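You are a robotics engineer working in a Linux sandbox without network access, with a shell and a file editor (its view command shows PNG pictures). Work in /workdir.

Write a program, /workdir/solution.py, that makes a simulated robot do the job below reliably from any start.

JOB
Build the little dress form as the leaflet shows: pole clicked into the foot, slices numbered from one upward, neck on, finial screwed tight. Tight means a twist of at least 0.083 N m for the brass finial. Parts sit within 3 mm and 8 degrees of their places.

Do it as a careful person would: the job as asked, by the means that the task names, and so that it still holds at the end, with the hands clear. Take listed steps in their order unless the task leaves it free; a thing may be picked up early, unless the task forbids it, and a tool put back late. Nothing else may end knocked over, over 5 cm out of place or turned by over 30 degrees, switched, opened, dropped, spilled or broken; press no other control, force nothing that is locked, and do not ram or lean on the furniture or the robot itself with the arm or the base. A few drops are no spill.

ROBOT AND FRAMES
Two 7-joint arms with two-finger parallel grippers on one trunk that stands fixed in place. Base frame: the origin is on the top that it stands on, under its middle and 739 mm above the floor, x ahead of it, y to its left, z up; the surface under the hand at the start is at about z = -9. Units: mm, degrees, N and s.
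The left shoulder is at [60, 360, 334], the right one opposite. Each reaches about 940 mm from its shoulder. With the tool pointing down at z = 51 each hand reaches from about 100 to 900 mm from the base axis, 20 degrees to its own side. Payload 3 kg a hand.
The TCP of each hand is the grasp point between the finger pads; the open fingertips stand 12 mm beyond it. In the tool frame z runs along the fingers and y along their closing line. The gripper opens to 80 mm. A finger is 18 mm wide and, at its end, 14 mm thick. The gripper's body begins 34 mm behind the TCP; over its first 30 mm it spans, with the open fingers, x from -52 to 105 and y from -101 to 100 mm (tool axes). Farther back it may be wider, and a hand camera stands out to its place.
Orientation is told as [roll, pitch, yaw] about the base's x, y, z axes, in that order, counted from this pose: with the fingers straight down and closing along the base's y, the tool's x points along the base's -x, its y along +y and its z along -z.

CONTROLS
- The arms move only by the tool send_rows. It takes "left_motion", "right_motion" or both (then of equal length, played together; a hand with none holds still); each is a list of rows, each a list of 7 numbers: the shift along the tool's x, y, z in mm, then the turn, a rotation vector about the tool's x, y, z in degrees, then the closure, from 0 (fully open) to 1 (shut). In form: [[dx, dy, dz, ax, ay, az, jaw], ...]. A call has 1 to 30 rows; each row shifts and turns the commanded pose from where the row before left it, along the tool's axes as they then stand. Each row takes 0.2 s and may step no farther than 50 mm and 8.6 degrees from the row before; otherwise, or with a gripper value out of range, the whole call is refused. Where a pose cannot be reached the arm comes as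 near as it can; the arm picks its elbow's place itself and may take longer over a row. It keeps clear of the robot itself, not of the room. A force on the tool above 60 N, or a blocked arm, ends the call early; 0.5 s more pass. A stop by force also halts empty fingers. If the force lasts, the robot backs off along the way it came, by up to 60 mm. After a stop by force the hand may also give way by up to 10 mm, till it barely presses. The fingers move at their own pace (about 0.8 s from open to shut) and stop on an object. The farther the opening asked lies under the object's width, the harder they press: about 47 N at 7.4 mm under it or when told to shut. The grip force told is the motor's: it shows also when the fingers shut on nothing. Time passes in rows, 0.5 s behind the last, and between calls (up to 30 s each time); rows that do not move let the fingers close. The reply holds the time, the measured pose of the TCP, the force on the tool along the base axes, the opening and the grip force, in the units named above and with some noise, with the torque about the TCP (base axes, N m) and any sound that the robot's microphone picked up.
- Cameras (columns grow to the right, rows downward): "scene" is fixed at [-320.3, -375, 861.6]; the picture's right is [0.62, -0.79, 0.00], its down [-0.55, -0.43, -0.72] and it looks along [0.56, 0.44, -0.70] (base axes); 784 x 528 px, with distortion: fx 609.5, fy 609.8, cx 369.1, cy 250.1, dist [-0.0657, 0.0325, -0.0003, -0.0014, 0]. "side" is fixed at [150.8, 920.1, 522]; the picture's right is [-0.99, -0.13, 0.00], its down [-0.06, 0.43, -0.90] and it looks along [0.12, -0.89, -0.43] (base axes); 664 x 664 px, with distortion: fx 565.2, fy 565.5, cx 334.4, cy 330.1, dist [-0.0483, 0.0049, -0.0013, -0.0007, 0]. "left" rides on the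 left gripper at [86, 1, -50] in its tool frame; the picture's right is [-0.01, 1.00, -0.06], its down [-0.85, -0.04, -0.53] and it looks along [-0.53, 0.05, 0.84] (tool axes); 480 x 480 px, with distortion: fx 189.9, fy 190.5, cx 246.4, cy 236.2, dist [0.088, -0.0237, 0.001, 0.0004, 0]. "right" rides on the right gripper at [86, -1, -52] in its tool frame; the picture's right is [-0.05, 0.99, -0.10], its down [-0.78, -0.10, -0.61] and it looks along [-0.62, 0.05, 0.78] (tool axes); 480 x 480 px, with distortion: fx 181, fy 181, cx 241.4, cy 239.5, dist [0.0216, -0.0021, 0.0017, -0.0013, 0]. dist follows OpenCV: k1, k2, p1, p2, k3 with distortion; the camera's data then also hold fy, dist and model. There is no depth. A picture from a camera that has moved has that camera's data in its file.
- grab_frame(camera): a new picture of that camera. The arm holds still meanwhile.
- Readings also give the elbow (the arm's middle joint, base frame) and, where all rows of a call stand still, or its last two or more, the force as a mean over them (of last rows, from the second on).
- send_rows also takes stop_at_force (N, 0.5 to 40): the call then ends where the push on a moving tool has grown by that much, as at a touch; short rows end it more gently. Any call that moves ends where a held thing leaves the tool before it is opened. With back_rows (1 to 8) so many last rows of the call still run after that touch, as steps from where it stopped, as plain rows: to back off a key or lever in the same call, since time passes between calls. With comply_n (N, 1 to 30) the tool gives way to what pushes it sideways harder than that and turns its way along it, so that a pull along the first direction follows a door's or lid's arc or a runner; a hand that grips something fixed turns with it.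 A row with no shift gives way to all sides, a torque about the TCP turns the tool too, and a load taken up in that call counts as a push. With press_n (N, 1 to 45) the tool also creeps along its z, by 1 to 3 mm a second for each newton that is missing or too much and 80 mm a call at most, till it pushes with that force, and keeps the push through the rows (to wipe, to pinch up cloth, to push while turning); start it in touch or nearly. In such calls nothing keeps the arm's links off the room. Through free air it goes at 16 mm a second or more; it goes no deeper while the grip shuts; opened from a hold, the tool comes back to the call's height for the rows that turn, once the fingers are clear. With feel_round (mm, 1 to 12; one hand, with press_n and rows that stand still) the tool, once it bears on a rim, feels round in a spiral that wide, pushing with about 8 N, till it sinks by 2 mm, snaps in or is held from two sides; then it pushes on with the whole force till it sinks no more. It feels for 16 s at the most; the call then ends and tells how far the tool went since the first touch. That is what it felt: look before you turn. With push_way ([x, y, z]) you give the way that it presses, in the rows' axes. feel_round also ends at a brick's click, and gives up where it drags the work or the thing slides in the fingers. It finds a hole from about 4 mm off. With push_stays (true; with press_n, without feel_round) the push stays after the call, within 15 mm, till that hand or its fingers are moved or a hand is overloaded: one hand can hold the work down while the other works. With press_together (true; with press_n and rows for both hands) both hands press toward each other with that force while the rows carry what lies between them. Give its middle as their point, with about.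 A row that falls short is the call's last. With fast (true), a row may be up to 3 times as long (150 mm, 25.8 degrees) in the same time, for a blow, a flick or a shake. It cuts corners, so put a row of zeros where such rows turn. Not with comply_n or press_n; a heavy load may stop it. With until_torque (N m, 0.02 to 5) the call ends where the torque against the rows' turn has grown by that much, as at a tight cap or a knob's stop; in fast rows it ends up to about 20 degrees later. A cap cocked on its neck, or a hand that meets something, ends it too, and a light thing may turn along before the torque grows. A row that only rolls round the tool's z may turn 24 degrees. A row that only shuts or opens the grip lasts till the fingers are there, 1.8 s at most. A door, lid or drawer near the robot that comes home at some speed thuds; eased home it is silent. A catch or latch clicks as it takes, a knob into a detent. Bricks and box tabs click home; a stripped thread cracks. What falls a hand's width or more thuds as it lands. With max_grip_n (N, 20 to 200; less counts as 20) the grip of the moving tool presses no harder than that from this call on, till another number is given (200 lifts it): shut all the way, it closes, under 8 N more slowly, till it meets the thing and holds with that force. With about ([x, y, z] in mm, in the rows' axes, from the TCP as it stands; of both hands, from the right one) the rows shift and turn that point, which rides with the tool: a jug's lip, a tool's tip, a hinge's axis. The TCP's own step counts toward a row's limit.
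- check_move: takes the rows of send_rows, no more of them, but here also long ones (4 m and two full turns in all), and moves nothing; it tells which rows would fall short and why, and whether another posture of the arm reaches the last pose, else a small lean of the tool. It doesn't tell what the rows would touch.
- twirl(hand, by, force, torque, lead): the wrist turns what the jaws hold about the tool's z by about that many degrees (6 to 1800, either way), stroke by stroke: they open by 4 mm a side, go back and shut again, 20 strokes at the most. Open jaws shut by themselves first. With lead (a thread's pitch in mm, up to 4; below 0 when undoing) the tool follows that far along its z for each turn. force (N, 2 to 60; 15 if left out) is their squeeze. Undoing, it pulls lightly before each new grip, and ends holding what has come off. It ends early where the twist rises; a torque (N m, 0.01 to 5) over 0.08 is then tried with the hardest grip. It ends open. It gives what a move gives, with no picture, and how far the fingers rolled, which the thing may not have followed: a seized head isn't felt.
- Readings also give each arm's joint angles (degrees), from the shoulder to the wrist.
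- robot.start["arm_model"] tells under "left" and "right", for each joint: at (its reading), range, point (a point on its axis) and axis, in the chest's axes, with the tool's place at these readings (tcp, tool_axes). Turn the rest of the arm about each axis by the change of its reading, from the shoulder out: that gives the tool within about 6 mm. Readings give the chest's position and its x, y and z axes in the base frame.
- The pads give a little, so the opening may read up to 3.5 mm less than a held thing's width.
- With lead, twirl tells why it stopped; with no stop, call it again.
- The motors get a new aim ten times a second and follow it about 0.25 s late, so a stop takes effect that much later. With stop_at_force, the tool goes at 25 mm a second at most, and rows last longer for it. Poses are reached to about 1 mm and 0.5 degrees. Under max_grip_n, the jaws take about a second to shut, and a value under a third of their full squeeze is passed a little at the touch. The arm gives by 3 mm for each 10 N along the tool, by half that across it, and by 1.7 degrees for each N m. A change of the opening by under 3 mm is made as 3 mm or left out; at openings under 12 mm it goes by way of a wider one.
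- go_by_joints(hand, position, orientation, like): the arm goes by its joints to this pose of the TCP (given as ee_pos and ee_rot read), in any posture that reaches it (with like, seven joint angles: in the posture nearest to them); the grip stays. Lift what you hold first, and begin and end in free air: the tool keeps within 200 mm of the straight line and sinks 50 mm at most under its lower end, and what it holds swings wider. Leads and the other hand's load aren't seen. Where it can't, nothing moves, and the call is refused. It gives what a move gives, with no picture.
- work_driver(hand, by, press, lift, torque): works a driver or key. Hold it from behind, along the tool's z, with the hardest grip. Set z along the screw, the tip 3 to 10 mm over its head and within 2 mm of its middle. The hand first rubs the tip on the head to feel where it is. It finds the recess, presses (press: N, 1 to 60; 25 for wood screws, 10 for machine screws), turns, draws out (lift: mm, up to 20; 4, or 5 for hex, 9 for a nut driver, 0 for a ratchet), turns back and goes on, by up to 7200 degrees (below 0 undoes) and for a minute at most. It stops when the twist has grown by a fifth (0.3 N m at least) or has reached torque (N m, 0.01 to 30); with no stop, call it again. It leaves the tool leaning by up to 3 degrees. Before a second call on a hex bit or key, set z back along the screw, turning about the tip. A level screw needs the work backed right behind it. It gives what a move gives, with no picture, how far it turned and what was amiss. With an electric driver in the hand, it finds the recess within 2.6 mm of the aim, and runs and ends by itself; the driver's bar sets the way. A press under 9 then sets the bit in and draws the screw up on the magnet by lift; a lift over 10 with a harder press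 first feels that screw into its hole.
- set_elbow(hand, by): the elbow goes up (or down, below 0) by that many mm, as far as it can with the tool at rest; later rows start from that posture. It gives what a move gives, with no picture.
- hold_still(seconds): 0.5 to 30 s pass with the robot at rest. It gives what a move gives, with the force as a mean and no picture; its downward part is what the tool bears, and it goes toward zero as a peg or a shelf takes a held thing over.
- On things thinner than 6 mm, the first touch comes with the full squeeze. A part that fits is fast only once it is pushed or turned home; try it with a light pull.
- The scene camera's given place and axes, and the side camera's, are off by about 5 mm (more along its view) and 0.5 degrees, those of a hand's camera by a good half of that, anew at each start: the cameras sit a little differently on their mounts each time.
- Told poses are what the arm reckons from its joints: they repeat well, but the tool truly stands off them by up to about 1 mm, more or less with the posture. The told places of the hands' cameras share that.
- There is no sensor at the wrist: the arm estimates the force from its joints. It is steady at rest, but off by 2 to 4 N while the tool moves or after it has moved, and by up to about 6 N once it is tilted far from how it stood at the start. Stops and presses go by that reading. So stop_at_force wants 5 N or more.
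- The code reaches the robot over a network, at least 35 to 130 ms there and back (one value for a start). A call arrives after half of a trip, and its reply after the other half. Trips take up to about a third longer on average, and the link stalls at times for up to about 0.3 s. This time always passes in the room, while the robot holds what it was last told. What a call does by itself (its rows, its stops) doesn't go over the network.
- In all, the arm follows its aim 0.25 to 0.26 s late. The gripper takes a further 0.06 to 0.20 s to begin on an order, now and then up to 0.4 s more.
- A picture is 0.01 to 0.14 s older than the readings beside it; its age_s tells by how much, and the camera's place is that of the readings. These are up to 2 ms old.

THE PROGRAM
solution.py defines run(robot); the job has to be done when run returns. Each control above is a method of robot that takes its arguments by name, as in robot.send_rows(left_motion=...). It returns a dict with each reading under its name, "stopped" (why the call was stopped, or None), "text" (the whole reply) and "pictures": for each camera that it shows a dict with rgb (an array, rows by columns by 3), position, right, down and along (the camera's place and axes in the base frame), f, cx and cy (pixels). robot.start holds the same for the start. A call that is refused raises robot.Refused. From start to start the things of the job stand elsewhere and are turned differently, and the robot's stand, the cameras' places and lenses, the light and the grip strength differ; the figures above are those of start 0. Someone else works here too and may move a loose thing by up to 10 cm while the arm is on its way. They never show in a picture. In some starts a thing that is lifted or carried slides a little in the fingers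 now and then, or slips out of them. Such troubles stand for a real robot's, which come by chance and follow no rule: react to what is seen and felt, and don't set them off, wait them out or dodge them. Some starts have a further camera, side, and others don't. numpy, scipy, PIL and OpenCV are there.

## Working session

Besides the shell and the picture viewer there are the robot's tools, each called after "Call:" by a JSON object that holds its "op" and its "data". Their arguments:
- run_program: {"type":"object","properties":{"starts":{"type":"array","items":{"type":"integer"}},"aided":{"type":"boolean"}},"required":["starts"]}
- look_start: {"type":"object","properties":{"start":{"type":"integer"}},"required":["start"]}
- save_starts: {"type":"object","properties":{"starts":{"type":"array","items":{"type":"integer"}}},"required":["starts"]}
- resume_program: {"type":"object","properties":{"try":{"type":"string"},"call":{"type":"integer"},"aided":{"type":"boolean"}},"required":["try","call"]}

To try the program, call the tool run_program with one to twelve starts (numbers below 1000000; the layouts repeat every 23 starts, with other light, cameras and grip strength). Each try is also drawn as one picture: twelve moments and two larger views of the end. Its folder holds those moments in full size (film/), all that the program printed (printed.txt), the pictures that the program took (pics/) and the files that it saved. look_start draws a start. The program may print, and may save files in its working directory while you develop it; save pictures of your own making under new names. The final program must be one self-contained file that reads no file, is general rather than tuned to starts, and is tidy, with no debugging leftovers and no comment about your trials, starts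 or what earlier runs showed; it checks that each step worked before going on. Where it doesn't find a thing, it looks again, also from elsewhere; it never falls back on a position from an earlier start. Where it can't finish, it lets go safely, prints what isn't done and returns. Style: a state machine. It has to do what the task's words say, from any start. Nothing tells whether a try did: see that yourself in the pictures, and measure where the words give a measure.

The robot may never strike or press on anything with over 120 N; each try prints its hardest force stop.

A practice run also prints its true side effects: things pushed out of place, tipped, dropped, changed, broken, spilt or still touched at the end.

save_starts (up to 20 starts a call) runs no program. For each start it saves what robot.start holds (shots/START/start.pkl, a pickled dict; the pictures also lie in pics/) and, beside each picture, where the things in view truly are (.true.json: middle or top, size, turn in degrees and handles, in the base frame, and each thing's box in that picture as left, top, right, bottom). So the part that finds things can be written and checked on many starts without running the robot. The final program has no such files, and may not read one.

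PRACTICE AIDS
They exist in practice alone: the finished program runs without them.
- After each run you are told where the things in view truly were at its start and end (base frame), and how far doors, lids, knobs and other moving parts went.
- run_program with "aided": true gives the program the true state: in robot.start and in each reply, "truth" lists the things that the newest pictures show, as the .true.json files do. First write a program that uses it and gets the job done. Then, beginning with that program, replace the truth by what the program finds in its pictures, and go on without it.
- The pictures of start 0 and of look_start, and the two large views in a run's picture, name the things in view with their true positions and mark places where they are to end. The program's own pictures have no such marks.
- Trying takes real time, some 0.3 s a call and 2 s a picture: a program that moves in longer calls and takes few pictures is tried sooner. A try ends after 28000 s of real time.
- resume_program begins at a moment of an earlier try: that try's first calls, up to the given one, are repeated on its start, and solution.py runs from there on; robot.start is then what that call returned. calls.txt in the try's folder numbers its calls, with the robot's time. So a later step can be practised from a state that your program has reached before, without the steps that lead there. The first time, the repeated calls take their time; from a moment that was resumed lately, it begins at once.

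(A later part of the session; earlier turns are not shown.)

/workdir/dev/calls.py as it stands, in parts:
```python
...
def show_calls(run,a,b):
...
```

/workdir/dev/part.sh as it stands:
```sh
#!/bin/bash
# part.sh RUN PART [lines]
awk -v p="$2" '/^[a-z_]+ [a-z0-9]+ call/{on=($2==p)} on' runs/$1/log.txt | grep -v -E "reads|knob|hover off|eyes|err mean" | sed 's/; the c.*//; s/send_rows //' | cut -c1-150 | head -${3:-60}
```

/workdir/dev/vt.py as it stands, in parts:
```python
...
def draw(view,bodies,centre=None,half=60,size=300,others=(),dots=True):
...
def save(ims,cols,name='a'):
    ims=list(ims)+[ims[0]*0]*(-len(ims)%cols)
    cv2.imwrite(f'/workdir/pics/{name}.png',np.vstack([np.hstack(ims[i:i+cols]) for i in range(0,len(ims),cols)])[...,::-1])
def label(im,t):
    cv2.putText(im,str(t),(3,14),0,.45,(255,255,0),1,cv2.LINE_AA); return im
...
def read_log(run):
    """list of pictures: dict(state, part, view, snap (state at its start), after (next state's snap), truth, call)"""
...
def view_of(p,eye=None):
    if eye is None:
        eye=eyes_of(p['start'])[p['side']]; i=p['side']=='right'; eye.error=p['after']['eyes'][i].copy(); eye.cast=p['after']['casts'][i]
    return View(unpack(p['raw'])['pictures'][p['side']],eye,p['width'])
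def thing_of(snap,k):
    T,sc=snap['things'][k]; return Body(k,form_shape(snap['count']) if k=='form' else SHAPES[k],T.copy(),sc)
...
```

Call:
{"op": "run_program", "data": {"starts": [1024,1025,1026,1027,1028,1029,1030,1031,1032,1033,1034,1035]}}

```text
start 1024: the program ran to its end; ended at 564 s after 354 calls; force stops 0; side effects: none; picture: runs/051_start1024/film.png
truly, at the start (base frame, mm): iron foot middle [304.0, -76.0, 25.0], turned -106.0 degrees; number one slice middle [334.0, 72.0, 4.0], turned -162.0 degrees; number two slice middle [230.0, 216.0, 4.0], turned 135.0 degrees; number three slice middle [197.0, -84.0, 4.0], turned 46.0 degrees; number four slice middle [413.0, 166.0, 4.0], turned -101.0 degrees; number five slice middle [440.0, -33.0, 4.0], turned 28.0 degrees; number six slice middle [261.0, -222.0, 4.0], turned 152.0 degrees; number seven slice middle [204.0, -383.0, 4.0], turned -139.0 degrees; number eight slice middle [410.0, -393.0, 4.0], turned 133.0 degrees; wooden neck middle [364.0, 248.0, 5.0], turned 55.0 degrees; flat pole middle [400.0, -184.0, 87.0], turned 84.0 degrees; brass finial middle [195.0, 59.0, 11.0], turned 4.0 degrees; leaflet middle [590.0, -78.0, 123.0], turned -99.0 degrees; blue work board middle [320.0, -68.0, 6.0], turned -96.0 degrees
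truly, at the end (base frame, mm): iron foot middle [305.0, -76.0, 25.0], turned -106.0 degrees; number one slice middle [305.0, -76.0, 60.0], turned -107.0 degrees; number two slice middle [304.0, -76.0, 76.0], turned 73.0 degrees; number three slice middle [305.0, -76.0, 91.0], turned -106.0 degrees; number four slice middle [305.0, -76.0, 107.0], turned -106.0 degrees; number five slice middle [304.0, -77.0, 122.0], turned 74.0 degrees; number six slice middle [305.0, -77.0, 138.0], turned 73.0 degrees; number seven slice middle [305.0, -76.0, 153.0], turned -108.0 degrees; number eight slice middle [305.0, -76.0, 169.0], turned -107.0 degrees; wooden neck middle [305.0, -76.0, 185.0], turned -106.0 degrees; flat pole middle [305.0, -76.0, 118.0], turned 74.0 degrees; brass finial middle [305.0, -76.0, 210.0], turned -90.0 degrees
The finial has taken a twist of at least 0.13 N m.
The dress form is built.

start 1025: the program ran to its end; ended at 801 s after 488 calls; force stops 0; side effects: none; picture: runs/051_start1025/film.png
truly, at the start (base frame, mm): iron foot middle [289.0, 6.0, 32.0], turned -179.0 degrees; number one slice middle [377.0, -185.0, 11.0], turned -156.0 degrees; number two slice middle [370.0, 328.0, 11.0], turned 165.0 degrees; number three slice middle [162.0, -4.0, 11.0], turned 179.0 degrees; number four slice middle [447.0, 188.0, 11.0], turned -167.0 degrees; number five slice middle [226.0, 352.0, 11.0], turned 132.0 degrees; number six slice middle [165.0, -146.0, 11.0], turned -124.0 degrees; number seven slice middle [320.0, 178.0, 11.0], turned 100.0 degrees; number eight slice middle [401.0, -312.0, 11.0], turned 73.0 degrees; wooden neck middle [300.0, 277.0, 12.0], turned 12.0 degrees; flat pole middle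 [393.0, -96.0, 96.0], turned 81.0 degrees; brass finial middle [463.0, 339.0, 18.0], turned -42.0 degrees; leaflet middle [592.0, 19.0, 130.0], turned -98.0 degrees; orange t-shirt middle [364.0, 547.0, 28.0], its own corners (two of the hem, then the upper outer ends) [[372.0, 512.0, 4.0], [380.0, 538.0, -2.0], [457.0, 591.0, -2.0], [260.0, 535.0, -2.0]], the middle of its top edge [353.0, 593.0, -1.0], 21% lying open
truly, at the end (base frame, mm): iron foot middle [289.0, 6.0, 32.0], turned 171.0 degrees; number one slice middle [289.0, 5.0, 69.0], turned 172.0 degrees; number two slice middle [288.0, 5.0, 85.0], turned 170.0 degrees; number three slice middle [289.0, 5.0, 101.0], turned 170.0 degrees; number four slice middle [289.0, 5.0, 117.0], turned 170.0 degrees; number five slice middle [289.0, 5.0, 133.0], turned 170.0 degrees; number six slice middle [288.0, 5.0, 149.0], turned 170.0 degrees; number seven slice middle [288.0, 5.0, 165.0], turned -10.0 degrees; number eight slice middle [288.0, 5.0, 181.0], turned 170.0 degrees; wooden neck middle [289.0, 6.0, 198.0], turned -9.0 degrees; flat pole middle [289.0, 6.0, 128.0], turned 171.0 degrees; brass finial middle [289.0, 6.0, 223.0], turned -126.0 degrees
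FETCH: slice 3 is not where it was
INSPECT: slice 3 is not to be seen in its place
The finial has taken a twist of at least 0.13 N m.
The dress form is built.

start 1026: the program ran to its end; ended at 704 s after 431 calls; force stops 0; side effects: none; picture: runs/051_start1026/film.png
truly, at the start (base frame, mm): iron foot middle [357.0, 131.0, 33.0], turned -100.0 degrees; number one slice middle [368.0, 24.0, 13.0], turned -18.0 degrees; number two slice middle [242.0, 251.0, 13.0], turned -130.0 degrees; number three slice middle [227.0, 91.0, 13.0], turned 35.0 degrees; number four slice middle [493.0, 450.0, 13.0], turned -113.0 degrees; number five slice middle [453.0, 242.0, 13.0], turned -166.0 degrees; number six slice middle [297.0, -136.0, 13.0], turned -100.0 degrees; number seven slice middle [377.0, 251.0, 13.0], turned 83.0 degrees; number eight slice middle [461.0, -114.0, 13.0], turned 161.0 degrees; wooden neck middle [456.0, 375.0, 14.0], turned 29.0 degrees; flat pole middle [446.0, 19.0, 95.0], turned 87.0 degrees; brass finial middle [266.0, 409.0, 20.0], turned 8.0 degrees; leaflet middle [624.0, 117.0, 132.0], turned -93.0 degrees; blue work board middle [359.0, 129.0, 14.0], turned -93.0 degrees
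truly, at the end (base frame, mm): iron foot middle [356.0, 132.0, 33.0], turned -100.0 degrees; number one slice middle [356.0, 131.0, 69.0], turned 78.0 degrees; number two slice middle [356.0, 132.0, 84.0], turned -100.0 degrees; number three slice middle [356.0, 132.0, 99.0], turned 79.0 degrees; number four slice middle [356.0, 132.0, 114.0], turned -101.0 degrees; number five slice middle [356.0, 132.0, 130.0], turned -101.0 degrees; number six slice middle [357.0, 131.0, 145.0], turned -100.0 degrees; number seven slice middle [357.0, 131.0, 160.0], turned 79.0 degrees; number eight slice middle [356.0, 132.0, 176.0], turned 79.0 degrees; wooden neck middle [356.0, 132.0, 192.0], turned 79.0 degrees; flat pole middle [356.0, 132.0, 125.0], turned 79.0 degrees; brass finial middle [356.0, 132.0, 217.0], turned 166.0 degrees
FETCH: no clear way for the right arm
The finial has taken a twist of at least 0.29 N m.
The dress form is built.

start 1027: the program ran to its end; ended at 659 s after 419 calls; force stops 0; side effects: none; picture: runs/051_start1027/film.png
truly, at the start (base frame, mm): iron foot middle [354.0, -55.0, 24.0], turned -75.0 degrees; number one slice middle [356.0, -398.0, 2.0], turned -96.0 degrees; number two slice middle [368.0, 94.0, 4.0], turned 142.0 degrees; number three slice middle [252.0, 103.0, 4.0], turned -177.0 degrees; number four slice middle [325.0, 291.0, 4.0], turned 125.0 degrees; number five slice middle [474.0, -54.0, 4.0], turned 52.0 degrees; number six slice middle [248.0, -155.0, 4.0], turned 134.0 degrees; number seven slice middle [389.0, -157.0, 4.0], turned -1.0 degrees; number eight slice middle [496.0, -328.0, 4.0], turned -81.0 degrees; wooden neck middle [242.0, 257.0, 5.0], turned 116.0 degrees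; flat pole middle [466.0, -138.0, 86.0], turned 95.0 degrees; brass finial middle [440.0, 295.0, 11.0], turned -153.0 degrees; leaflet middle [630.0, -18.0, 123.0], turned -86.0 degrees; blue work board middle [366.0, -39.0, 5.0], turned -86.0 degrees; orange t-shirt middle [294.0, 479.0, 21.0], its own corners (two of the hem, then the upper outer ends) [[310.0, 445.0, -3.0], [311.0, 473.0, -8.0], [374.0, 542.0, -9.0], [195.0, 443.0, -8.0]], the middle of its top edge [272.0, 521.0, -8.0], 21% lying open
truly, at the end (base frame, mm): iron foot middle [354.0, -54.0, 24.0], turned -75.0 degrees; number one slice middle [354.0, -54.0, 60.0], turned -75.0 degrees; number two slice middle [354.0, -54.0, 75.0], turned -75.0 degrees; number three slice middle [354.0, -54.0, 91.0], turned -75.0 degrees; number four slice middle [354.0, -54.0, 106.0], turned 105.0 degrees; number five slice middle [354.0, -54.0, 121.0], turned 105.0 degrees; number six slice middle [354.0, -55.0, 137.0], turned 105.0 degrees; number seven slice middle [354.0, -55.0, 152.0], turned -75.0 degrees; number eight slice middle [354.0, -55.0, 168.0], turned 105.0 degrees; wooden neck middle [354.0, -54.0, 184.0], turned 105.0 degrees; flat pole middle [354.0, -54.0, 117.0], turned 105.0 degrees; brass finial middle [354.0, -54.0, 209.0], turned -96.0 degrees
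The finial has taken a twist of at least 0.13 N m.
The dress form is built.

start 1028: the program ran to its end; ended at 661 s after 397 calls; force stops 0; side effects: none; picture: runs/051_start1028/film.png
truly, at the start (base frame, mm): iron foot middle [319.0, -82.0, 26.0], turned -96.0 degrees; number one slice middle [409.0, -375.0, 7.0], turned -40.0 degrees; number two slice middle [263.0, 154.0, 7.0], turned -37.0 degrees; number three slice middle [438.0, -11.0, 7.0], turned 113.0 degrees; number four slice middle [228.0, 221.0, 7.0], turned 18.0 degrees; number five slice middle [436.0, 121.0, 7.0], turned -78.0 degrees; number six slice middle [207.0, -143.0, 7.0], turned 48.0 degrees; number seven slice middle [314.0, -207.0, 7.0], turned 106.0 degrees; number eight slice middle [291.0, -425.0, 5.0], turned 48.0 degrees; wooden neck middle [479.0, 163.0, 8.0], turned 50.0 degrees; flat pole middle [389.0, -196.0, 86.0], turned 82.0 degrees; brass finial middle [389.0, 266.0, 8.0], turned 177.0 degrees; leaflet middle [589.0, -78.0, 126.0], turned -96.0 degrees; blue work board middle [316.0, -83.0, 8.0], turned -98.0 degrees
truly, at the end (base frame, mm): iron foot middle [319.0, -82.0, 26.0], turned -103.0 degrees; number one slice middle [319.0, -82.0, 61.0], turned -101.0 degrees; number two slice middle [318.0, -82.0, 75.0], turned -101.0 degrees; number three slice middle [318.0, -82.0, 90.0], turned -101.0 degrees; number four slice middle [318.0, -82.0, 105.0], turned -103.0 degrees; number five slice middle [319.0, -82.0, 120.0], turned -103.0 degrees; number six slice middle [319.0, -82.0, 135.0], turned 78.0 degrees; number seven slice middle [319.0, -81.0, 150.0], turned -102.0 degrees; number eight slice middle [319.0, -81.0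, 164.0], turned 77.0 degrees; wooden neck middle [319.0, -81.0, 180.0], turned -102.0 degrees; flat pole middle [319.0, -82.0, 116.0], turned 78.0 degrees; brass finial middle [319.0, -82.0, 204.0], turned -100.0 degrees
The finial has taken a twist of at least 0.17 N m.
The dress form is built.

start 1029: the program ran to its end; ended at 675 s after 390 calls; force stops 0; side effects: none; picture: runs/051_start1029/film.png
truly, at the start (base frame, mm): iron foot middle [326.0, -11.0, 26.0], turned -72.0 degrees; number one slice middle [274.0, 137.0, 6.0], turned 65.0 degrees; number two slice middle [222.0, 318.0, 4.0], turned -175.0 degrees; number three slice middle [202.0, -54.0, 6.0], turned 64.0 degrees; number four slice middle [194.0, 210.0, 6.0], turned -132.0 degrees; number five slice middle [424.0, -58.0, 6.0], turned -166.0 degrees; number six slice middle [260.0, -207.0, 6.0], turned 17.0 degrees; number seven slice middle [411.0, 153.0, 6.0], turned 33.0 degrees; number eight slice middle [401.0, -250.0, 6.0], turned 159.0 degrees; wooden neck middle [430.0, 285.0, 7.0], turned -71.0 degrees; flat pole middle [422.0, -119.0, 86.0], turned 92.0 degrees; brass finial middle [176.0, 135.0, 11.0], turned -49.0 degrees; leaflet middle [593.0, -18.0, 125.0], turned -88.0 degrees; orange t-shirt middle [273.0, 500.0, 23.0], its own corners (two of the hem, then the upper outer ends) [[288.0, 466.0, -1.0], [290.0, 494.0, -6.0], [355.0, 561.0, -6.0], [173.0, 468.0, -6.0]], the middle of its top edge [253.0, 543.0, -6.0], 21% lying open; blue work board middle [328.0, -19.0, 7.0], turned -88.0 degrees
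truly, at the end (base frame, mm): iron foot middle [327.0, -11.0, 26.0], turned -72.0 degrees; number one slice middle [327.0, -11.0, 61.0], turned -72.0 degrees; number two slice middle [327.0, -11.0, 76.0], turned 108.0 degrees; number three slice middle [328.0, -11.0, 91.0], turned 108.0 degrees; number four slice middle [327.0, -11.0, 106.0], turned 108.0 degrees; number five slice middle [327.0, -11.0, 121.0], turned -72.0 degrees; number six slice middle [328.0, -11.0, 136.0], turned -72.0 degrees; number seven slice middle [328.0, -11.0, 151.0], turned -73.0 degrees; number eight slice middle [327.0, -11.0, 166.0], turned 108.0 degrees; wooden neck middle [327.0, -11.0, 182.0], turned -72.0 degrees; flat pole middle [327.0, -11.0, 117.0], turned 108.0 degrees; brass finial middle [327.0, -11.0, 207.0], turned 110.0 degrees
INSPECT: the neck is not to be seen in its place
The finial has taken a twist of at least 0.21 N m.
The dress form is built.

start 1030: the program ran to its end; ended at 398 s after 232 calls; force stops 0; side effects: none; picture: runs/051_start1030/film.png
truly, at the start (base frame, mm): iron foot middle [331.0, 14.0, 31.0], turned -114.0 degrees; number one slice middle [284.0, -158.0, 10.0], turned -104.0 degrees; number two slice middle [257.0, 183.0, 10.0], turned 86.0 degrees; number three slice middle [104.0, -51.0, 4.0], turned -142.0 degrees; number four slice middle [507.0, 298.0, 10.0], turned 65.0 degrees; number five slice middle [432.0, -34.0, 10.0], turned 3.0 degrees; number six slice middle [439.0, 70.0, 10.0], turned 109.0 degrees; number seven slice middle [203.0, -320.0, 10.0], turned -89.0 degrees; number eight slice middle [371.0, -257.0, 10.0], turned -55.0 degrees; wooden neck middle [390.0, 321.0, 11.0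], turned 98.0 degrees; flat pole middle [397.0, -125.0, 94.0], turned 76.0 degrees; brass finial middle [306.0, 331.0, 17.0], turned 9.0 degrees; leaflet middle [595.0, -76.0, 129.0], turned -105.0 degrees; blue work board middle [332.0, 3.0, 11.0], turned -104.0 degrees; orange t-shirt middle [426.0, 516.0, 27.0], its own corners (two of the hem, then the upper outer ends) [[430.0, 480.0, 3.0], [440.0, 505.0, -3.0], [522.0, 552.0, -3.0], [320.0, 513.0, -3.0]], the middle of its top edge [418.0, 563.0, -2.0], 21% lying open
truly, at the end (base frame, mm): iron foot middle [331.0, 14.0, 31.0], turned -114.0 degrees; number one slice middle [332.0, 14.0, 67.0], turned -111.0 degrees; number two slice middle [331.0, 15.0, 83.0], turned 67.0 degrees; number three slice middle [119.0, -13.0, 4.0], turned -152.0 degrees; number four slice middle [507.0, 298.0, 10.0], turned 65.0 degrees; number five slice middle [432.0, -34.0, 10.0], turned 3.0 degrees; number six slice middle [439.0, 70.0, 10.0], turned 109.0 degrees; number seven slice middle [203.0, -320.0, 10.0], turned -89.0 degrees; number eight slice middle [371.0, -257.0, 10.0], turned -55.0 degrees; wooden neck middle [391.0, 321.0, 11.0], turned 98.0 degrees; flat pole middle [331.0, 14.0, 126.0], turned 66.0 degrees; brass finial middle [306.0, 331.0, 17.0], turned 9.0 degrees
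INSPECT: slice 1 is not to be seen in its place
FETCH: slice 3 did not come up
FETCH: slice 3 did not come up
FETCH: slice 3 did not come up
FETCH: slice 3 did not come up
FETCH: slice 3 did not come up
FETCH: slice 3 did not come up
FETCH: slice 3 did not come up
FETCH: slice 3 did not come up
FETCH: slice 3 did not come up
Not done: slice 3, slice 4, slice 5, slice 6, slice 7, slice 8, the neck, the finial

start 1031: the program ran to its end; ended at 633 s after 382 calls; force stops 0; side effects: none; picture: runs/051_start1031/film.png
truly, at the start (base frame, mm): iron foot middle [298.0, -140.0, 31.0], turned -113.0 degrees; number one slice middle [431.0, -440.0, 10.0], turned -10.0 degrees; number two slice middle [358.0, 3.0, 10.0], turned 115.0 degrees; number three slice middle [137.0, -158.0, 5.0], turned 89.0 degrees; number four slice middle [450.0, -61.0, 10.0], turned 11.0 degrees; number five slice middle [220.0, 98.0, 10.0], turned -72.0 degrees; number six slice middle [207.0, -40.0, 10.0], turned -25.0 degrees; number seven slice middle [356.0, -344.0, 10.0], turned 76.0 degrees; number eight slice middle [272.0, -494.0, 10.0], turned 177.0 degrees; wooden neck middle [259.0, 140.0, 11.0], turned 29.0 degrees; flat pole middle [415.0, -270.0, 94.0], turned 86.0 degrees; brass finial middle [386.0, 181.0, 17.0], turned 45.0 degrees; leaflet middle [594.0, -174.0, 129.0], turned -94.0 degrees; blue work board middle [330.0, -155.0, 12.0], turned -94.0 degrees
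truly, at the end (base frame, mm): iron foot middle [298.0, -140.0, 31.0], turned -120.0 degrees; number one slice middle [299.0, -140.0, 68.0], turned 61.0 degrees; number two slice middle [298.0, -140.0, 83.0], turned 59.0 degrees; number three slice middle [298.0, -139.0, 99.0], turned -120.0 degrees; number four slice middle [298.0, -139.0, 115.0], turned -120.0 degrees; number five slice middle [298.0, -140.0, 130.0], turned -118.0 degrees; number six slice middle [299.0, -140.0, 146.0], turned -118.0 degrees; number seven slice middle [298.0, -140.0, 162.0], turned 60.0 degrees; number eight slice middle [298.0, -140.0, 177.0], turned 57.0 degrees; wooden neck middle [298.0, -140.0, 194.0], turned 61.0 degrees; flat pole middle [298.0, -140.0, 126.0], turned -120.0 degrees; leaflet middle [594.0, -174.0, 129.0], turned -94.0 degrees; orange t-shirt middle [335.0, 367.0, 27.0], its own corners (two of the hem, then the upper outer ends) [[346.0, 332.0, 3.0], [351.0, 358.0, -2.0], [424.0, 418.0, -2.0], [232.0, 346.0, -2.0]], the middle of its top edge [320.0, 412.0, -2.0], 21% lying open
The finial has taken a twist of at least 0.31 N m.
The dress form is built.

start 1032: the program ran to its end; ended at 603 s after 424 calls; force stops 0; side effects: none; picture: runs/051_start1032/film.png
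truly, at the start (base frame, mm): iron foot middle [387.0, 41.0, 28.0], turned -42.0 degrees; number one slice middle [246.0, -117.0, 9.0], turned -137.0 degrees; number two slice middle [483.0, 352.0, 7.0], turned 75.0 degrees; number three slice middle [105.0, 4.0, 3.0], turned 65.0 degrees; number four slice middle [344.0, 361.0, 8.0], turned 29.0 degrees; number five slice middle [331.0, -133.0, 9.0], turned -138.0 degrees; number six slice middle [460.0, 163.0, 9.0], turned -137.0 degrees; number seven slice middle [355.0, 161.0, 9.0], turned 90.0 degrees; number eight slice middle [231.0, -220.0, 9.0], turned 175.0 degrees; wooden neck middle [290.0, 156.0, 10.0], turned 120.0 degrees; flat pole middle [418.0, -92.0, 89.0], turned 82.0 degrees; brass finial middle [406.0, 293.0, 15.0], turned 173.0 degrees; orange t-shirt middle [386.0, 544.0, 26.0], its own corners (two of the hem, then the upper outer ends) [[395.0, 508.0, 2.0], [402.0, 535.0, -3.0], [478.0, 589.0, -4.0], [282.0, 531.0, -3.0]], the middle of its top edge [374.0, 590.0, -3.0], 21% lying open; leaflet middle [619.0, 56.0, 128.0], turned -100.0 degrees; blue work board middle [344.0, 24.0, 10.0], turned -98.0 degrees; red tape gun middle [389.0, 810.0, 24.0], turned -35.0 degrees
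truly, at the end (base frame, mm): iron foot middle [389.0, 41.0, 28.0], turned -57.0 degrees; number one slice middle [389.0, 41.0, 63.0], turned 125.0 degrees; number two slice middle [389.0, 41.0, 78.0], turned -56.0 degrees; number three slice middle [389.0, 41.0, 93.0], turned -57.0 degrees; number four slice middle [389.0, 41.0, 108.0], turned -57.0 degrees; number five slice middle [389.0, 41.0, 124.0], turned 123.0 degrees; number six slice middle [389.0, 41.0, 139.0], turned 121.0 degrees; number seven slice middle [389.0, 41.0, 154.0], turned 125.0 degrees; number eight slice middle [389.0, 40.0, 169.0], turned 124.0 degrees; wooden neck middle [389.0, 41.0, 185.0], turned 125.0 degrees; flat pole middle [389.0, 41.0, 119.0], turned 123.0 degrees; brass finial middle [389.0, 41.0, 209.0], turned 143.0 degrees
LOWER: the pole did not go onto the form
The finial has taken a twist of at least 0.19 N m.
The dress form is built.

start 1033: the program ran to its end; ended at 725 s after 429 calls; force stops 0; side effects: none; picture: runs/051_start1033/film.png
truly, at the start (base frame, mm): iron foot middle [371.0, -68.0, 26.0], turned 104.0 degrees; number one slice middle [334.0, 67.0, 6.0], turned 55.0 degrees; number two slice middle [307.0, -381.0, 6.0], turned -5.0 degrees; number three slice middle [197.0, -57.0, 5.0], turned 55.0 degrees; number four slice middle [271.0, 243.0, 6.0], turned -95.0 degrees; number five slice middle [450.0, 61.0, 6.0], turned -16.0 degrees; number six slice middle [370.0, -219.0, 6.0], turned 64.0 degrees; number seven slice middle [245.0, 91.0, 6.0], turned -84.0 degrees; number eight slice middle [503.0, -396.0, 6.0], turned -173.0 degrees; wooden neck middle [225.0, 175.0, 7.0], turned -157.0 degrees; flat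 pole middle [447.0, -177.0, 90.0], turned 91.0 degrees; brass finial middle [394.0, 246.0, 12.0], turned -33.0 degrees; leaflet middle [622.0, -44.0, 124.0], turned -85.0 degrees; blue work board middle [348.0, -73.0, 7.0], turned -87.0 degrees
truly, at the end (base frame, mm): iron foot middle [372.0, -67.0, 26.0], turned 104.0 degrees; number one slice middle [371.0, -67.0, 63.0], turned 104.0 degrees; number two slice middle [371.0, -68.0, 79.0], turned -76.0 degrees; number three slice middle [371.0, -68.0, 95.0], turned -77.0 degrees; number four slice middle [372.0, -67.0, 110.0], turned -77.0 degrees; number five slice middle [372.0, -68.0, 126.0], turned -77.0 degrees; number six slice middle [371.0, -68.0, 142.0], turned 103.0 degrees; number seven slice middle [371.0, -67.0, 158.0], turned -76.0 degrees; number eight slice middle [371.0, -68.0, 174.0], turned 103.0 degrees; wooden neck middle [372.0, -67.0, 190.0], turned 104.0 degrees; flat pole middle [372.0, -67.0, 122.0], turned -76.0 degrees; brass finial middle [372.0, -67.0, 216.0], turned 28.0 degrees
FETCH: slice 2 is not where it was
The finial has taken a twist of at least 0.25 N m.
The dress form is built.

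start 1034: the program ran to its end; ended at 699 s after 444 calls; force stops 0; side effects: none; picture: runs/051_start1034/film.png
truly, at the start (base frame, mm): iron foot middle [375.0, -2.0, 33.0], turned -86.0 degrees; number one slice middle [454.0, 357.0, 12.0], turned 122.0 degrees; number two slice middle [399.0, 137.0, 13.0], turned -116.0 degrees; number three slice middle [223.0, -100.0, 11.0], turned 100.0 degrees; number four slice middle [454.0, 84.0, 13.0], turned -149.0 degrees; number five slice middle [261.0, 314.0, 13.0], turned -98.0 degrees; number six slice middle [389.0, -318.0, 13.0], turned -179.0 degrees; number seven slice middle [351.0, -165.0, 13.0], turned -86.0 degrees; number eight slice middle [477.0, -262.0, 13.0], turned 33.0 degrees; wooden neck middle [376.0, 326.0, 14.0], turned -150.0 degrees; flat pole middle [465.0, -93.0, 95.0], turned 91.0 degrees; brass finial middle [338.0, 293.0, 20.0], turned -156.0 degrees; leaflet middle [641.0, 81.0, 132.0], turned -91.0 degrees; blue work board middle [371.0, 10.0, 14.0], turned -89.0 degrees
truly, at the end (base frame, mm): iron foot middle [376.0, -2.0, 33.0], turned -86.0 degrees; number one slice middle [376.0, -2.0, 69.0], turned -90.0 degrees; number two slice middle [376.0, -2.0, 84.0], turned -90.0 degrees; number three slice middle [375.0, -2.0, 99.0], turned -86.0 degrees; number four slice middle [376.0, -2.0, 114.0], turned -87.0 degrees; number five slice middle [375.0, -2.0, 130.0], turned 93.0 degrees; number six slice middle [376.0, -2.0, 145.0], turned 93.0 degrees; number seven slice middle [376.0, -2.0, 160.0], turned -89.0 degrees; number eight slice middle [376.0, -2.0, 176.0], turned -87.0 degrees; wooden neck middle [375.0, -2.0, 192.0], turned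 -86.0 degrees; flat pole middle [376.0, -2.0, 126.0], turned 93.0 degrees; brass finial middle [376.0, -2.0, 217.0], turned -77.0 degrees
FETCH: the fingers missed slice 8
The finial has taken a twist of at least 0.23 N m.
The dress form is built.

start 1035: the program ran to its end; ended at 630 s after 398 calls; force stops 0; side effects: none; picture: runs/051_start1035/film.png
truly, at the start (base frame, mm): iron foot middle [291.0, -13.0, 24.0], turned -95.0 degrees; number one slice middle [263.0, -360.0, 2.0], turned 82.0 degrees; number two slice middle [271.0, -119.0, 5.0], turned -117.0 degrees; number three slice middle [125.0, 56.0, -1.0], turned 97.0 degrees; number four slice middle [334.0, 298.0, 5.0], turned -1.0 degrees; number five slice middle [387.0, 18.0, 5.0], turned -6.0 degrees; number six slice middle [376.0, 141.0, 5.0], turned 179.0 degrees; number seven slice middle [219.0, 293.0, 5.0], turned -166.0 degrees; number eight slice middle [153.0, -220.0, 5.0], turned 77.0 degrees; wooden neck middle [485.0, 309.0, 3.0], turned -7.0 degrees; flat pole middle [359.0, -116.0, 84.0], turned 79.0 degrees; brass finial middle [440.0, 288.0, 11.0], turned -16.0 degrees; leaflet middle [557.0, -68.0, 124.0], turned -102.0 degrees; orange t-shirt middle [359.0, 520.0, 22.0], its own corners (two of the hem, then the upper outer ends) [[366.0, 484.0, -2.0], [374.0, 510.0, -7.0], [453.0, 560.0, -8.0], [254.0, 512.0, -7.0]], the middle of its top edge [349.0, 566.0, -7.0], 21% lying open; blue work board middle [292.0, 2.0, 6.0], turned -101.0 degrees
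truly, at the end (base frame, mm): iron foot middle [291.0, -13.0, 24.0], turned -96.0 degrees; number one slice middle [291.0, -13.0, 59.0], turned 80.0 degrees; number two slice middle [291.0, -13.0, 74.0], turned -100.0 degrees; number three slice middle [291.0, -13.0, 89.0], turned -97.0 degrees; number four slice middle [291.0, -14.0, 103.0], turned -96.0 degrees; number five slice middle [291.0, -13.0, 118.0], turned 83.0 degrees; number six slice middle [291.0, -14.0, 133.0], turned 83.0 degrees; number seven slice middle [291.0, -13.0, 148.0], turned 83.0 degrees; number eight slice middle [291.0, -13.0, 163.0], turned 83.0 degrees; wooden neck middle [291.0, -13.0, 179.0], turned -97.0 degrees; flat pole middle [291.0, -13.0, 114.0], turned 83.0 degrees; brass finial middle [291.0, -13.0, 203.0], turned 83.0 degrees
The finial has taken a twist of at least 0.21 N m.
The dress form is built.
```

```bash
cd /workdir && cat dev/calls.py; dev/part.sh 051_start1030 3 60
```

```text
def calls_of(run):
    f=open(f'/workdir/runs/{run}/log.pkl','rb'); out=[None]; st=('?',dict(arm='right',count=0))
    while True:
        try: name,kw,r=pickle.load(f)
        except Exception: break
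        if name=='start': out[0]=(name,kw,r,None); continue
        if name=='state': st=(kw,r); continue
        out.append((name,kw,r,st))
    return out
def show_calls(run,a,b):
    C=calls_of(run)
    for i in range(a,min(b+1,len(C))):
        name,kw,r,st=C[i]; s=st[1]['arm'] if 'hand' not in kw else kw['hand']
        for k in kw:
            if k.endswith('_motion'): s=k[:-7]
        if isinstance(r,str): print(i,name,'REFUSED',r[:80]); continue
        if name=='grab_frame': print(i,st[0],'pic',kw); continue
        m=kw.get(s+'_motion'); o={k:v for k,v in kw.items() if not k.endswith('_motion') and k not in('like','position','orientation','hand')}
        print(i,st[0],name[:6],s[0],(len(m),np.sum(m,0)[:6].round(1).tolist(),round(m[-1][6],2)) if m else '',o or '',r[s+'_ee_pos'],r[s+'_ee_rot'],'F',r[s+'_wrist_force'],'Tz',r[s+'_wrist_torque'][2],'w',r[s+'_width'],(r['stopped'] or '')[:30],r.get('heard',''),'t',r['clock'])
fetch 3 call 114 pic 32 t 225.3
   recognise 3 0.76
   ! 120 ['stopped in row 7 (right hand): the force on the tool changed by as much as was asked; the ']
   ! 123 ['stopped in row 2 (right hand): the held thing left the tool
   held right [  6.03   0.42 -14.48] [ -7.1 -35.2  12.2] w 42.6 tool [122.9 -40.   67.1] [ 0.5 36.2 27.9]
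FETCH: slice 3 did not come up
recover 3 call 123 pic 33 t 238.3
   recognise 3 0.7
fetch 3 call 127 pic 34 t 242.2
   recognise 3 0.96
   ! 132 ['stopped in row 7 (right hand): the force on the tool changed by as much as was asked; the ']
   ! 135 ['stopped in row 4 (right hand): the held thing left the tool
   held right [ 15.37 -23.03 -28.83] [-27.6 -10.3  95.4] w 31.7 tool [149.  -24.   45.4] [-14.   26.4 -62.1]
FETCH: slice 3 did not come up
recover 3 call 135 pic 35 t 253.7
   recognise 3 0.95
fetch 3 call 139 pic 36 t 258.1
   recognise 3 0.81
   ! 147 ['stopped in row 4 (right hand): the held thing left the tool
   held right [ -9.48  23.43 -30.66] [-18.3 -11.2 -86.5] w 13.4 tool [149.5 -15.6  45.2] [ 13.4 -17.6 115. ]
FETCH: slice 3 did not come up
recover 3 call 147 pic 37 t 272.6
   recognise 3 0.86
fetch 3 call 151 pic 38 t 276.6
   recognise 3 0.84
   ! 162 ['stopped in row 4 (left hand): the held thing left the tool
   held left [ 19.89  22.85 -24.5 ] [-45.7   8.   81.8] w 23.0 tool [105.8 -38.2  43.7] [ 16.1  44.  -51.1]
FETCH: slice 3 did not come up
recover 3 call 162 pic 39 t 295.3
   recognise 3 0.87
fetch 3 call 166 pic 40 t 299.9
   recognise 3 0.78
   ! 175 ['stopped in row 4 (left hand): the held thing left the tool
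   held left [-13.86 -22.89 -28.63] [-27.5  10.4 -95.2] w 13.4 tool [ 96.7 -41.8  43.7] [-12.9 -26.5 124.9]
FETCH: slice 3 did not come up
recover 3 call 175 pic 41 t 315.3
   recognise 3 0.84
fetch 3 call 179 pic 42 t 319.5
   recognise 3 0.96
   ! 187 ['stopped in row 4 (left hand): the held thing left the tool
   held left [ 13.46 -21.95 -28.75] [-27.5 -10.5  95.5] w 32.0 tool [140.  -18.6  45.8] [-13.7  26.  -70.7]
FETCH: slice 3 did not come up
recover 3 call 187 pic 43 t 332.9
   recognise 3 0.96
fetch 3 call 191 pic 44 t 337.1
   recognise 3 0.84
   ! 196 ['stopped in row 7 (left hand): the force on the tool changed by as much as was asked
   ! 199 ['stopped in row 4 (left hand): the held thing left the tool
   held left [ -8.82  22.46 -30.74] [-17.9 -11.2 -86.3] w 23.0 tool [145.9 -13.5  43. ] [ 13.  -17.8 110.2]
FETCH: slice 3 did not come up
recover 3 call 199 pic 45 t 352.0
   recognise 3 0.85
fetch 3 call 203 pic 46 t 356.4
   recognise 3 0.82
   ! 212 ['stopped in row 4 (left hand): the held thing left the tool
   held left [ 19.8   23.07 -24.83] [-45.5   8.   81.8] w 33.0 tool [ 98.6 -30.9  44.1] [ 16.2  43.6 -53.3]
FETCH: slice 3 did not come up
recover 3 call 212 pic 47 t 372.7
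   recognise 3 0.82
fetch 3 call 216 pic 48 t 377.1
```

View /workdir/runs/051_start1030/film.png

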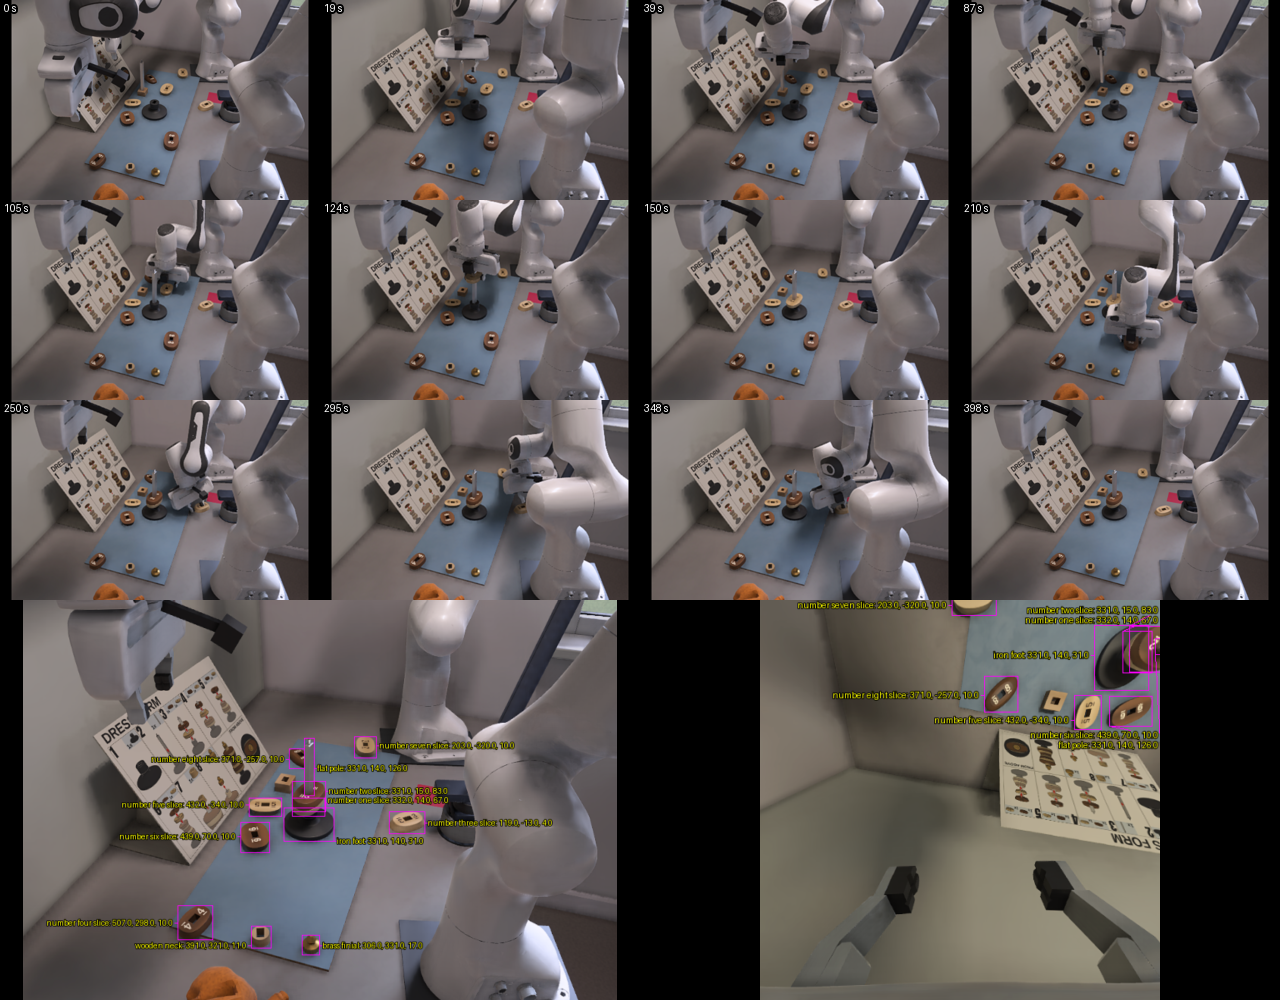

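```bash
cd /workdir && ./py <<'E'
show_calls('051_start1030',117,147)
E
```

```text
117 fetch go_by_ r   [122.0, -41.8, 66.0] [0.3, 35.9, 27.9] F [-1.0, -1.4, -0.2] Tz -0.04 w 69.1   t 230.4
118 fetch pic {'camera': 'right'}
119 fetch send_r r (2, [-0.7, 0.6, 29.3, -0.1, 0.1, -0.1], 0.15)  [107.5, -49.1, 42.7] [0.3, 35.9, 27.9] F [-1.2, -0.7, 1.5] Tz 0.01 w 69.1   t 231.5
120 fetch send_r r (7, [-18.9, -0.1, 25.9, 0.0, 0.0, -0.0], 0.15) {'stop_at_force': 7} [107.4, -49.3, 11.4] [0.2, 35.9, 27.8] F [-0.2, -1.1, 3.2] Tz 0.07 w 69.1 stopped in row 7 (right hand):  t 233.7
121 fetch send_r r (3, [0.0, 0.0, 0.0, 0.0, 0.0, 0.0], 0.47) {'max_grip_n': 20} [107.4, -49.3, 11.4] [0.2, 35.9, 27.8] F [0.0, -0.9, 2.4] Tz 0.08 w 52.2   t 235.9
122 fetch send_r r (4, [18.3, 0.5, -25.1, -0.1, 0.2, 0.0], 0.47)  [106.9, -48.7, 42.5] [0.4, 36.3, 27.9] F [-0.2, -1.7, 1.1] Tz -0.33 w 52.2   t 237.2
123 fetch send_r r (2, [0.0, 0.0, -30.0, -0.0, 0.0, -0.0], 0.47)  [122.9, -40.0, 67.1] [0.5, 36.2, 27.9] F [-1.7, -0.9, 0.4] Tz -0.26 w 42.6 stopped in row 2 (right hand):  t 238.3
124 recover hold_s r  {'seconds': 1} [123.0, -40.0, 67.0] [0.5, 36.2, 27.9] F [-1.6, -1.0, 0.5] Tz -0.25 w 42.6   t 239.9
125 recover send_r r (2, [23.6, 0.3, -32.3, 0.0, 0.0, 0.0], 0.47)  [122.6, -40.8, 107.1] [0.4, 36.2, 27.8] F [-0.5, -1.4, 1.0] Tz -0.18 w 42.6   t 240.8
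126 recover send_r r (3, [0.0, 0.0, 0.0, 0.0, 0.0, 0.0], 0.12) {'max_grip_n': 200} [122.6, -40.8, 107.0] [0.4, 36.2, 27.8] F [-0.4, -1.3, 1.0] Tz -0.18 w 69.8   t 242.2
127 recover pic {'camera': 'right'}
128 fetch send_r r (3, [0.0, 0.0, 0.0, 0.0, 0.0, 0.0], 0.53) {'max_grip_n': 200} [122.6, -40.8, 107.0] [0.4, 36.2, 27.8] F [-0.4, -1.1, 1.0] Tz -0.17 w 37.8   t 244.7
129 fetch go_by_ r   [161.7, -30.2, 76.9] [-13.6, 26.7, -62.1] F [-0.6, -1.9, 0.7] Tz -0.2 w 37.8   t 246.6
130 fetch pic {'camera': 'right'}
131 fetch send_r r (2, [-0.6, -1.0, 29.8, 0.2, -0.2, 0.2], 0.53)  [148.1, -23.0, 50.9] [-13.8, 26.2, -62.0] F [-0.6, -1.4, 2.6] Tz -0.13 w 37.8   t 247.7
132 fetch send_r r (7, [-14.8, 7.2, 29.2, 0.0, -0.0, 0.0], 0.53) {'stop_at_force': 7} [148.6, -22.9, 18.3] [-13.8, 26.2, -62.0] F [0.1, -0.6, 1.3] Tz 0.1 w 37.8 stopped in row 7 (right hand):  t 249.9
133 fetch send_r r (3, [0.0, 0.0, 0.0, 0.0, 0.0, 0.0], 0.71) {'max_grip_n': 20} [149.0, -22.8, 21.3] [-13.5, 26.2, -61.9] F [0.3, -2.0, 11.3] Tz -0.16 w 27.5   t 251.4
134 fetch send_r r (3, [0.0, 0.0, 0.0, 0.0, 0.0, 0.0], 0.71) {'max_grip_n': 200} [149.5, -22.7, 22.1] [-13.5, 26.4, -61.9] F [0.4, -2.2, 14.4] Tz -0.17 w 26.6   t 252.6
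135 fetch send_r r (4, [14.1, -7.2, -28.7, 0.1, 0.0, -0.0], 0.71)  [149.0, -24.0, 45.4] [-14.0, 26.4, -62.1] F [0.7, 0.0, 1.5] Tz -0.33 w 31.7 stopped in row 4 (right hand):  t 253.7
136 recover hold_s r  {'seconds': 1} [149.0, -23.9, 45.2] [-14.0, 26.4, -62.1] F [0.7, -0.1, 1.4] Tz -0.34 w 23.0   t 255.2
137 recover send_r r (3, [17.8, -8.7, -34.8, 0.0, 0.0, 0.0], 0.71)  [149.3, -24.3, 85.3] [-14.0, 26.4, -62.1] F [0.1, -0.9, 0.3] Tz -0.25 w 23.0   t 256.4
138 recover send_r r (3, [0.0, 0.0, 0.0, 0.0, 0.0, 0.0], 0.12) {'max_grip_n': 200} [149.2, -24.2, 85.1] [-14.0, 26.4, -62.1] F [0.2, -1.0, 0.5] Tz -0.25 w 70.1   t 258.1
139 recover pic {'camera': 'right'}
140 fetch send_r r (3, [0.0, 0.0, 0.0, 0.0, 0.0, 0.0], 0.53) {'max_grip_n': 200} [149.2, -24.2, 85.1] [-14.0, 26.4, -62.1] F [0.2, -0.9, 0.6] Tz -0.25 w 38.1   t 260.5
141 fetch go_by_ r   [160.7, -21.1, 78.6] [12.8, -17.1, 114.9] F [-0.3, -1.0, 2.2] Tz -0.09 w 38.1   t 265.2
142 fetch pic {'camera': 'right'}
143 fetch send_r r (2, [-1.8, 0.7, 30.6, -0.5, -0.3, -0.3], 0.53)  [149.1, -14.8, 50.5] [13.1, -17.8, 114.8] F [-1.2, -0.4, 1.2] Tz -0.09 w 38.1   t 266.2
144 fetch send_r r (7, [10.2, -7.3, 31.1, -0.0, 0.0, -0.0], 0.53) {'stop_at_force': 7} [149.5, -15.1, 18.7] [13.2, -17.8, 114.7] F [-0.7, -0.5, 3.9] Tz 0.02 w 38.1   t 268.1
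145 fetch send_r r (3, [0.0, 0.0, 0.0, 0.0, 0.0, 0.0], 0.71) {'max_grip_n': 20} [150.2, -14.9, 20.8] [12.7, -17.7, 114.9] F [0.2, -2.0, 11.6] Tz -0.11 w 27.8   t 269.9
146 fetch send_r r (3, [0.0, 0.0, 0.0, 0.0, 0.0, 0.0], 0.71) {'max_grip_n': 200} [151.2, -14.9, 22.2] [12.9, -17.7, 115.2] F [0.0, -1.4, 15.0] Tz -0.23 w 26.2   t 271.5
147 fetch send_r r (4, [-10.2, 7.3, -31.1, -0.0, 0.0, -0.0], 0.71)  [149.5, -15.6, 45.2] [13.4, -17.6, 115.0] F [0.4, -0.8, 1.9] Tz -0.3 w 13.4 stopped in row 4 (right hand):  t 272.6
```

```bash
cd /workdir && for f in runs/0{2,3,4,5}*/printed.txt; do grep -H "did not come up\|not in the fingers\|left the tool" $f | cut -c1-150; done | sort | uniq -c | tail -60
```

```text
      5 runs/021_start2/printed.txt:FETCH: slice 3 did not come up
      5 runs/021_start2/printed.txt:FETCH: slice 8 did not come up
      3 runs/021_start4/printed.txt:FETCH: slice 3 did not come up
      4 runs/021_start5/printed.txt:FETCH: slice 8 did not come up
      8 runs/030_start4/printed.txt:FETCH: slice 8 did not come up
      1 runs/032_start4/printed.txt:FETCH: the finial did not come up
      1 runs/032_start7/printed.txt:FETCH: the pole did not come up
      5 runs/037_start8/printed.txt:FETCH: slice 5 did not come up
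      1 runs/038_start14/printed.txt:FETCH: slice 8 did not come up
      1 runs/043_start1013/printed.txt:FETCH: slice 1 did not come up
      1 runs/043_start1013/printed.txt:LINE_UP: the right arm was stopped on its way: stopped (right hand): the held thing left the tool; the commanded pose i
      1 runs/043_start1015/printed.txt:LINE_UP: the right arm was stopped on its way: stopped (right hand): the held thing left the tool; the commanded pose i
      1 runs/043_start1018/printed.txt:FETCH: slice 8 did not come up
      1 runs/043_start1020/printed.txt:FETCH: slice 8 did not come up
      1 runs/043_start1021/printed.txt:FETCH: the pole did not come up
      1 runs/043_start1021/printed.txt:LINE_UP: the right arm was stopped on its way: stopped (right hand): the held thing left the tool; the commanded pose i
      1 runs/043_start1023/printed.txt:LINE_UP: the right arm was stopped on its way: stopped (right hand): the held thing left the tool; the commanded pose i
      2 runs/044_start1013/printed.txt:FETCH: slice 8 did not come up
      1 runs/044_start1013/printed.txt:SET_DOWN: the right arm was stopped on its way: stopped (right hand): the held thing left the tool; the commanded pose 
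      1 runs/044_start1018/printed.txt:LINE_UP: the left arm was stopped on its way: stopped (left hand): the held thing left the tool; the commanded pose is 
      1 runs/044_start1021/printed.txt:LINE_UP: the pole is not in the fingers as it should be
      1 runs/044_start1023/printed.txt:FETCH: slice 5 did not come up
      9 runs/051_start1030/printed.txt:FETCH: slice 3 did not come up
```

```bash
cd /workdir && ./py <<'E'
P=[p for p in read_log('051_start1030') if 117<p['call']<200]
ims=[]
for p in P[:12]:
    v=view_of(p); b=thing_of(p['after'],3) if 3 in p['after']['things'] else thing_of(p['snap'],3)
    ims.append(label(draw(v,[b],b.middle,110,300),f"{p['call']} {p['state']}"))
save(ims,4)
E
```

```text
(no output)
```

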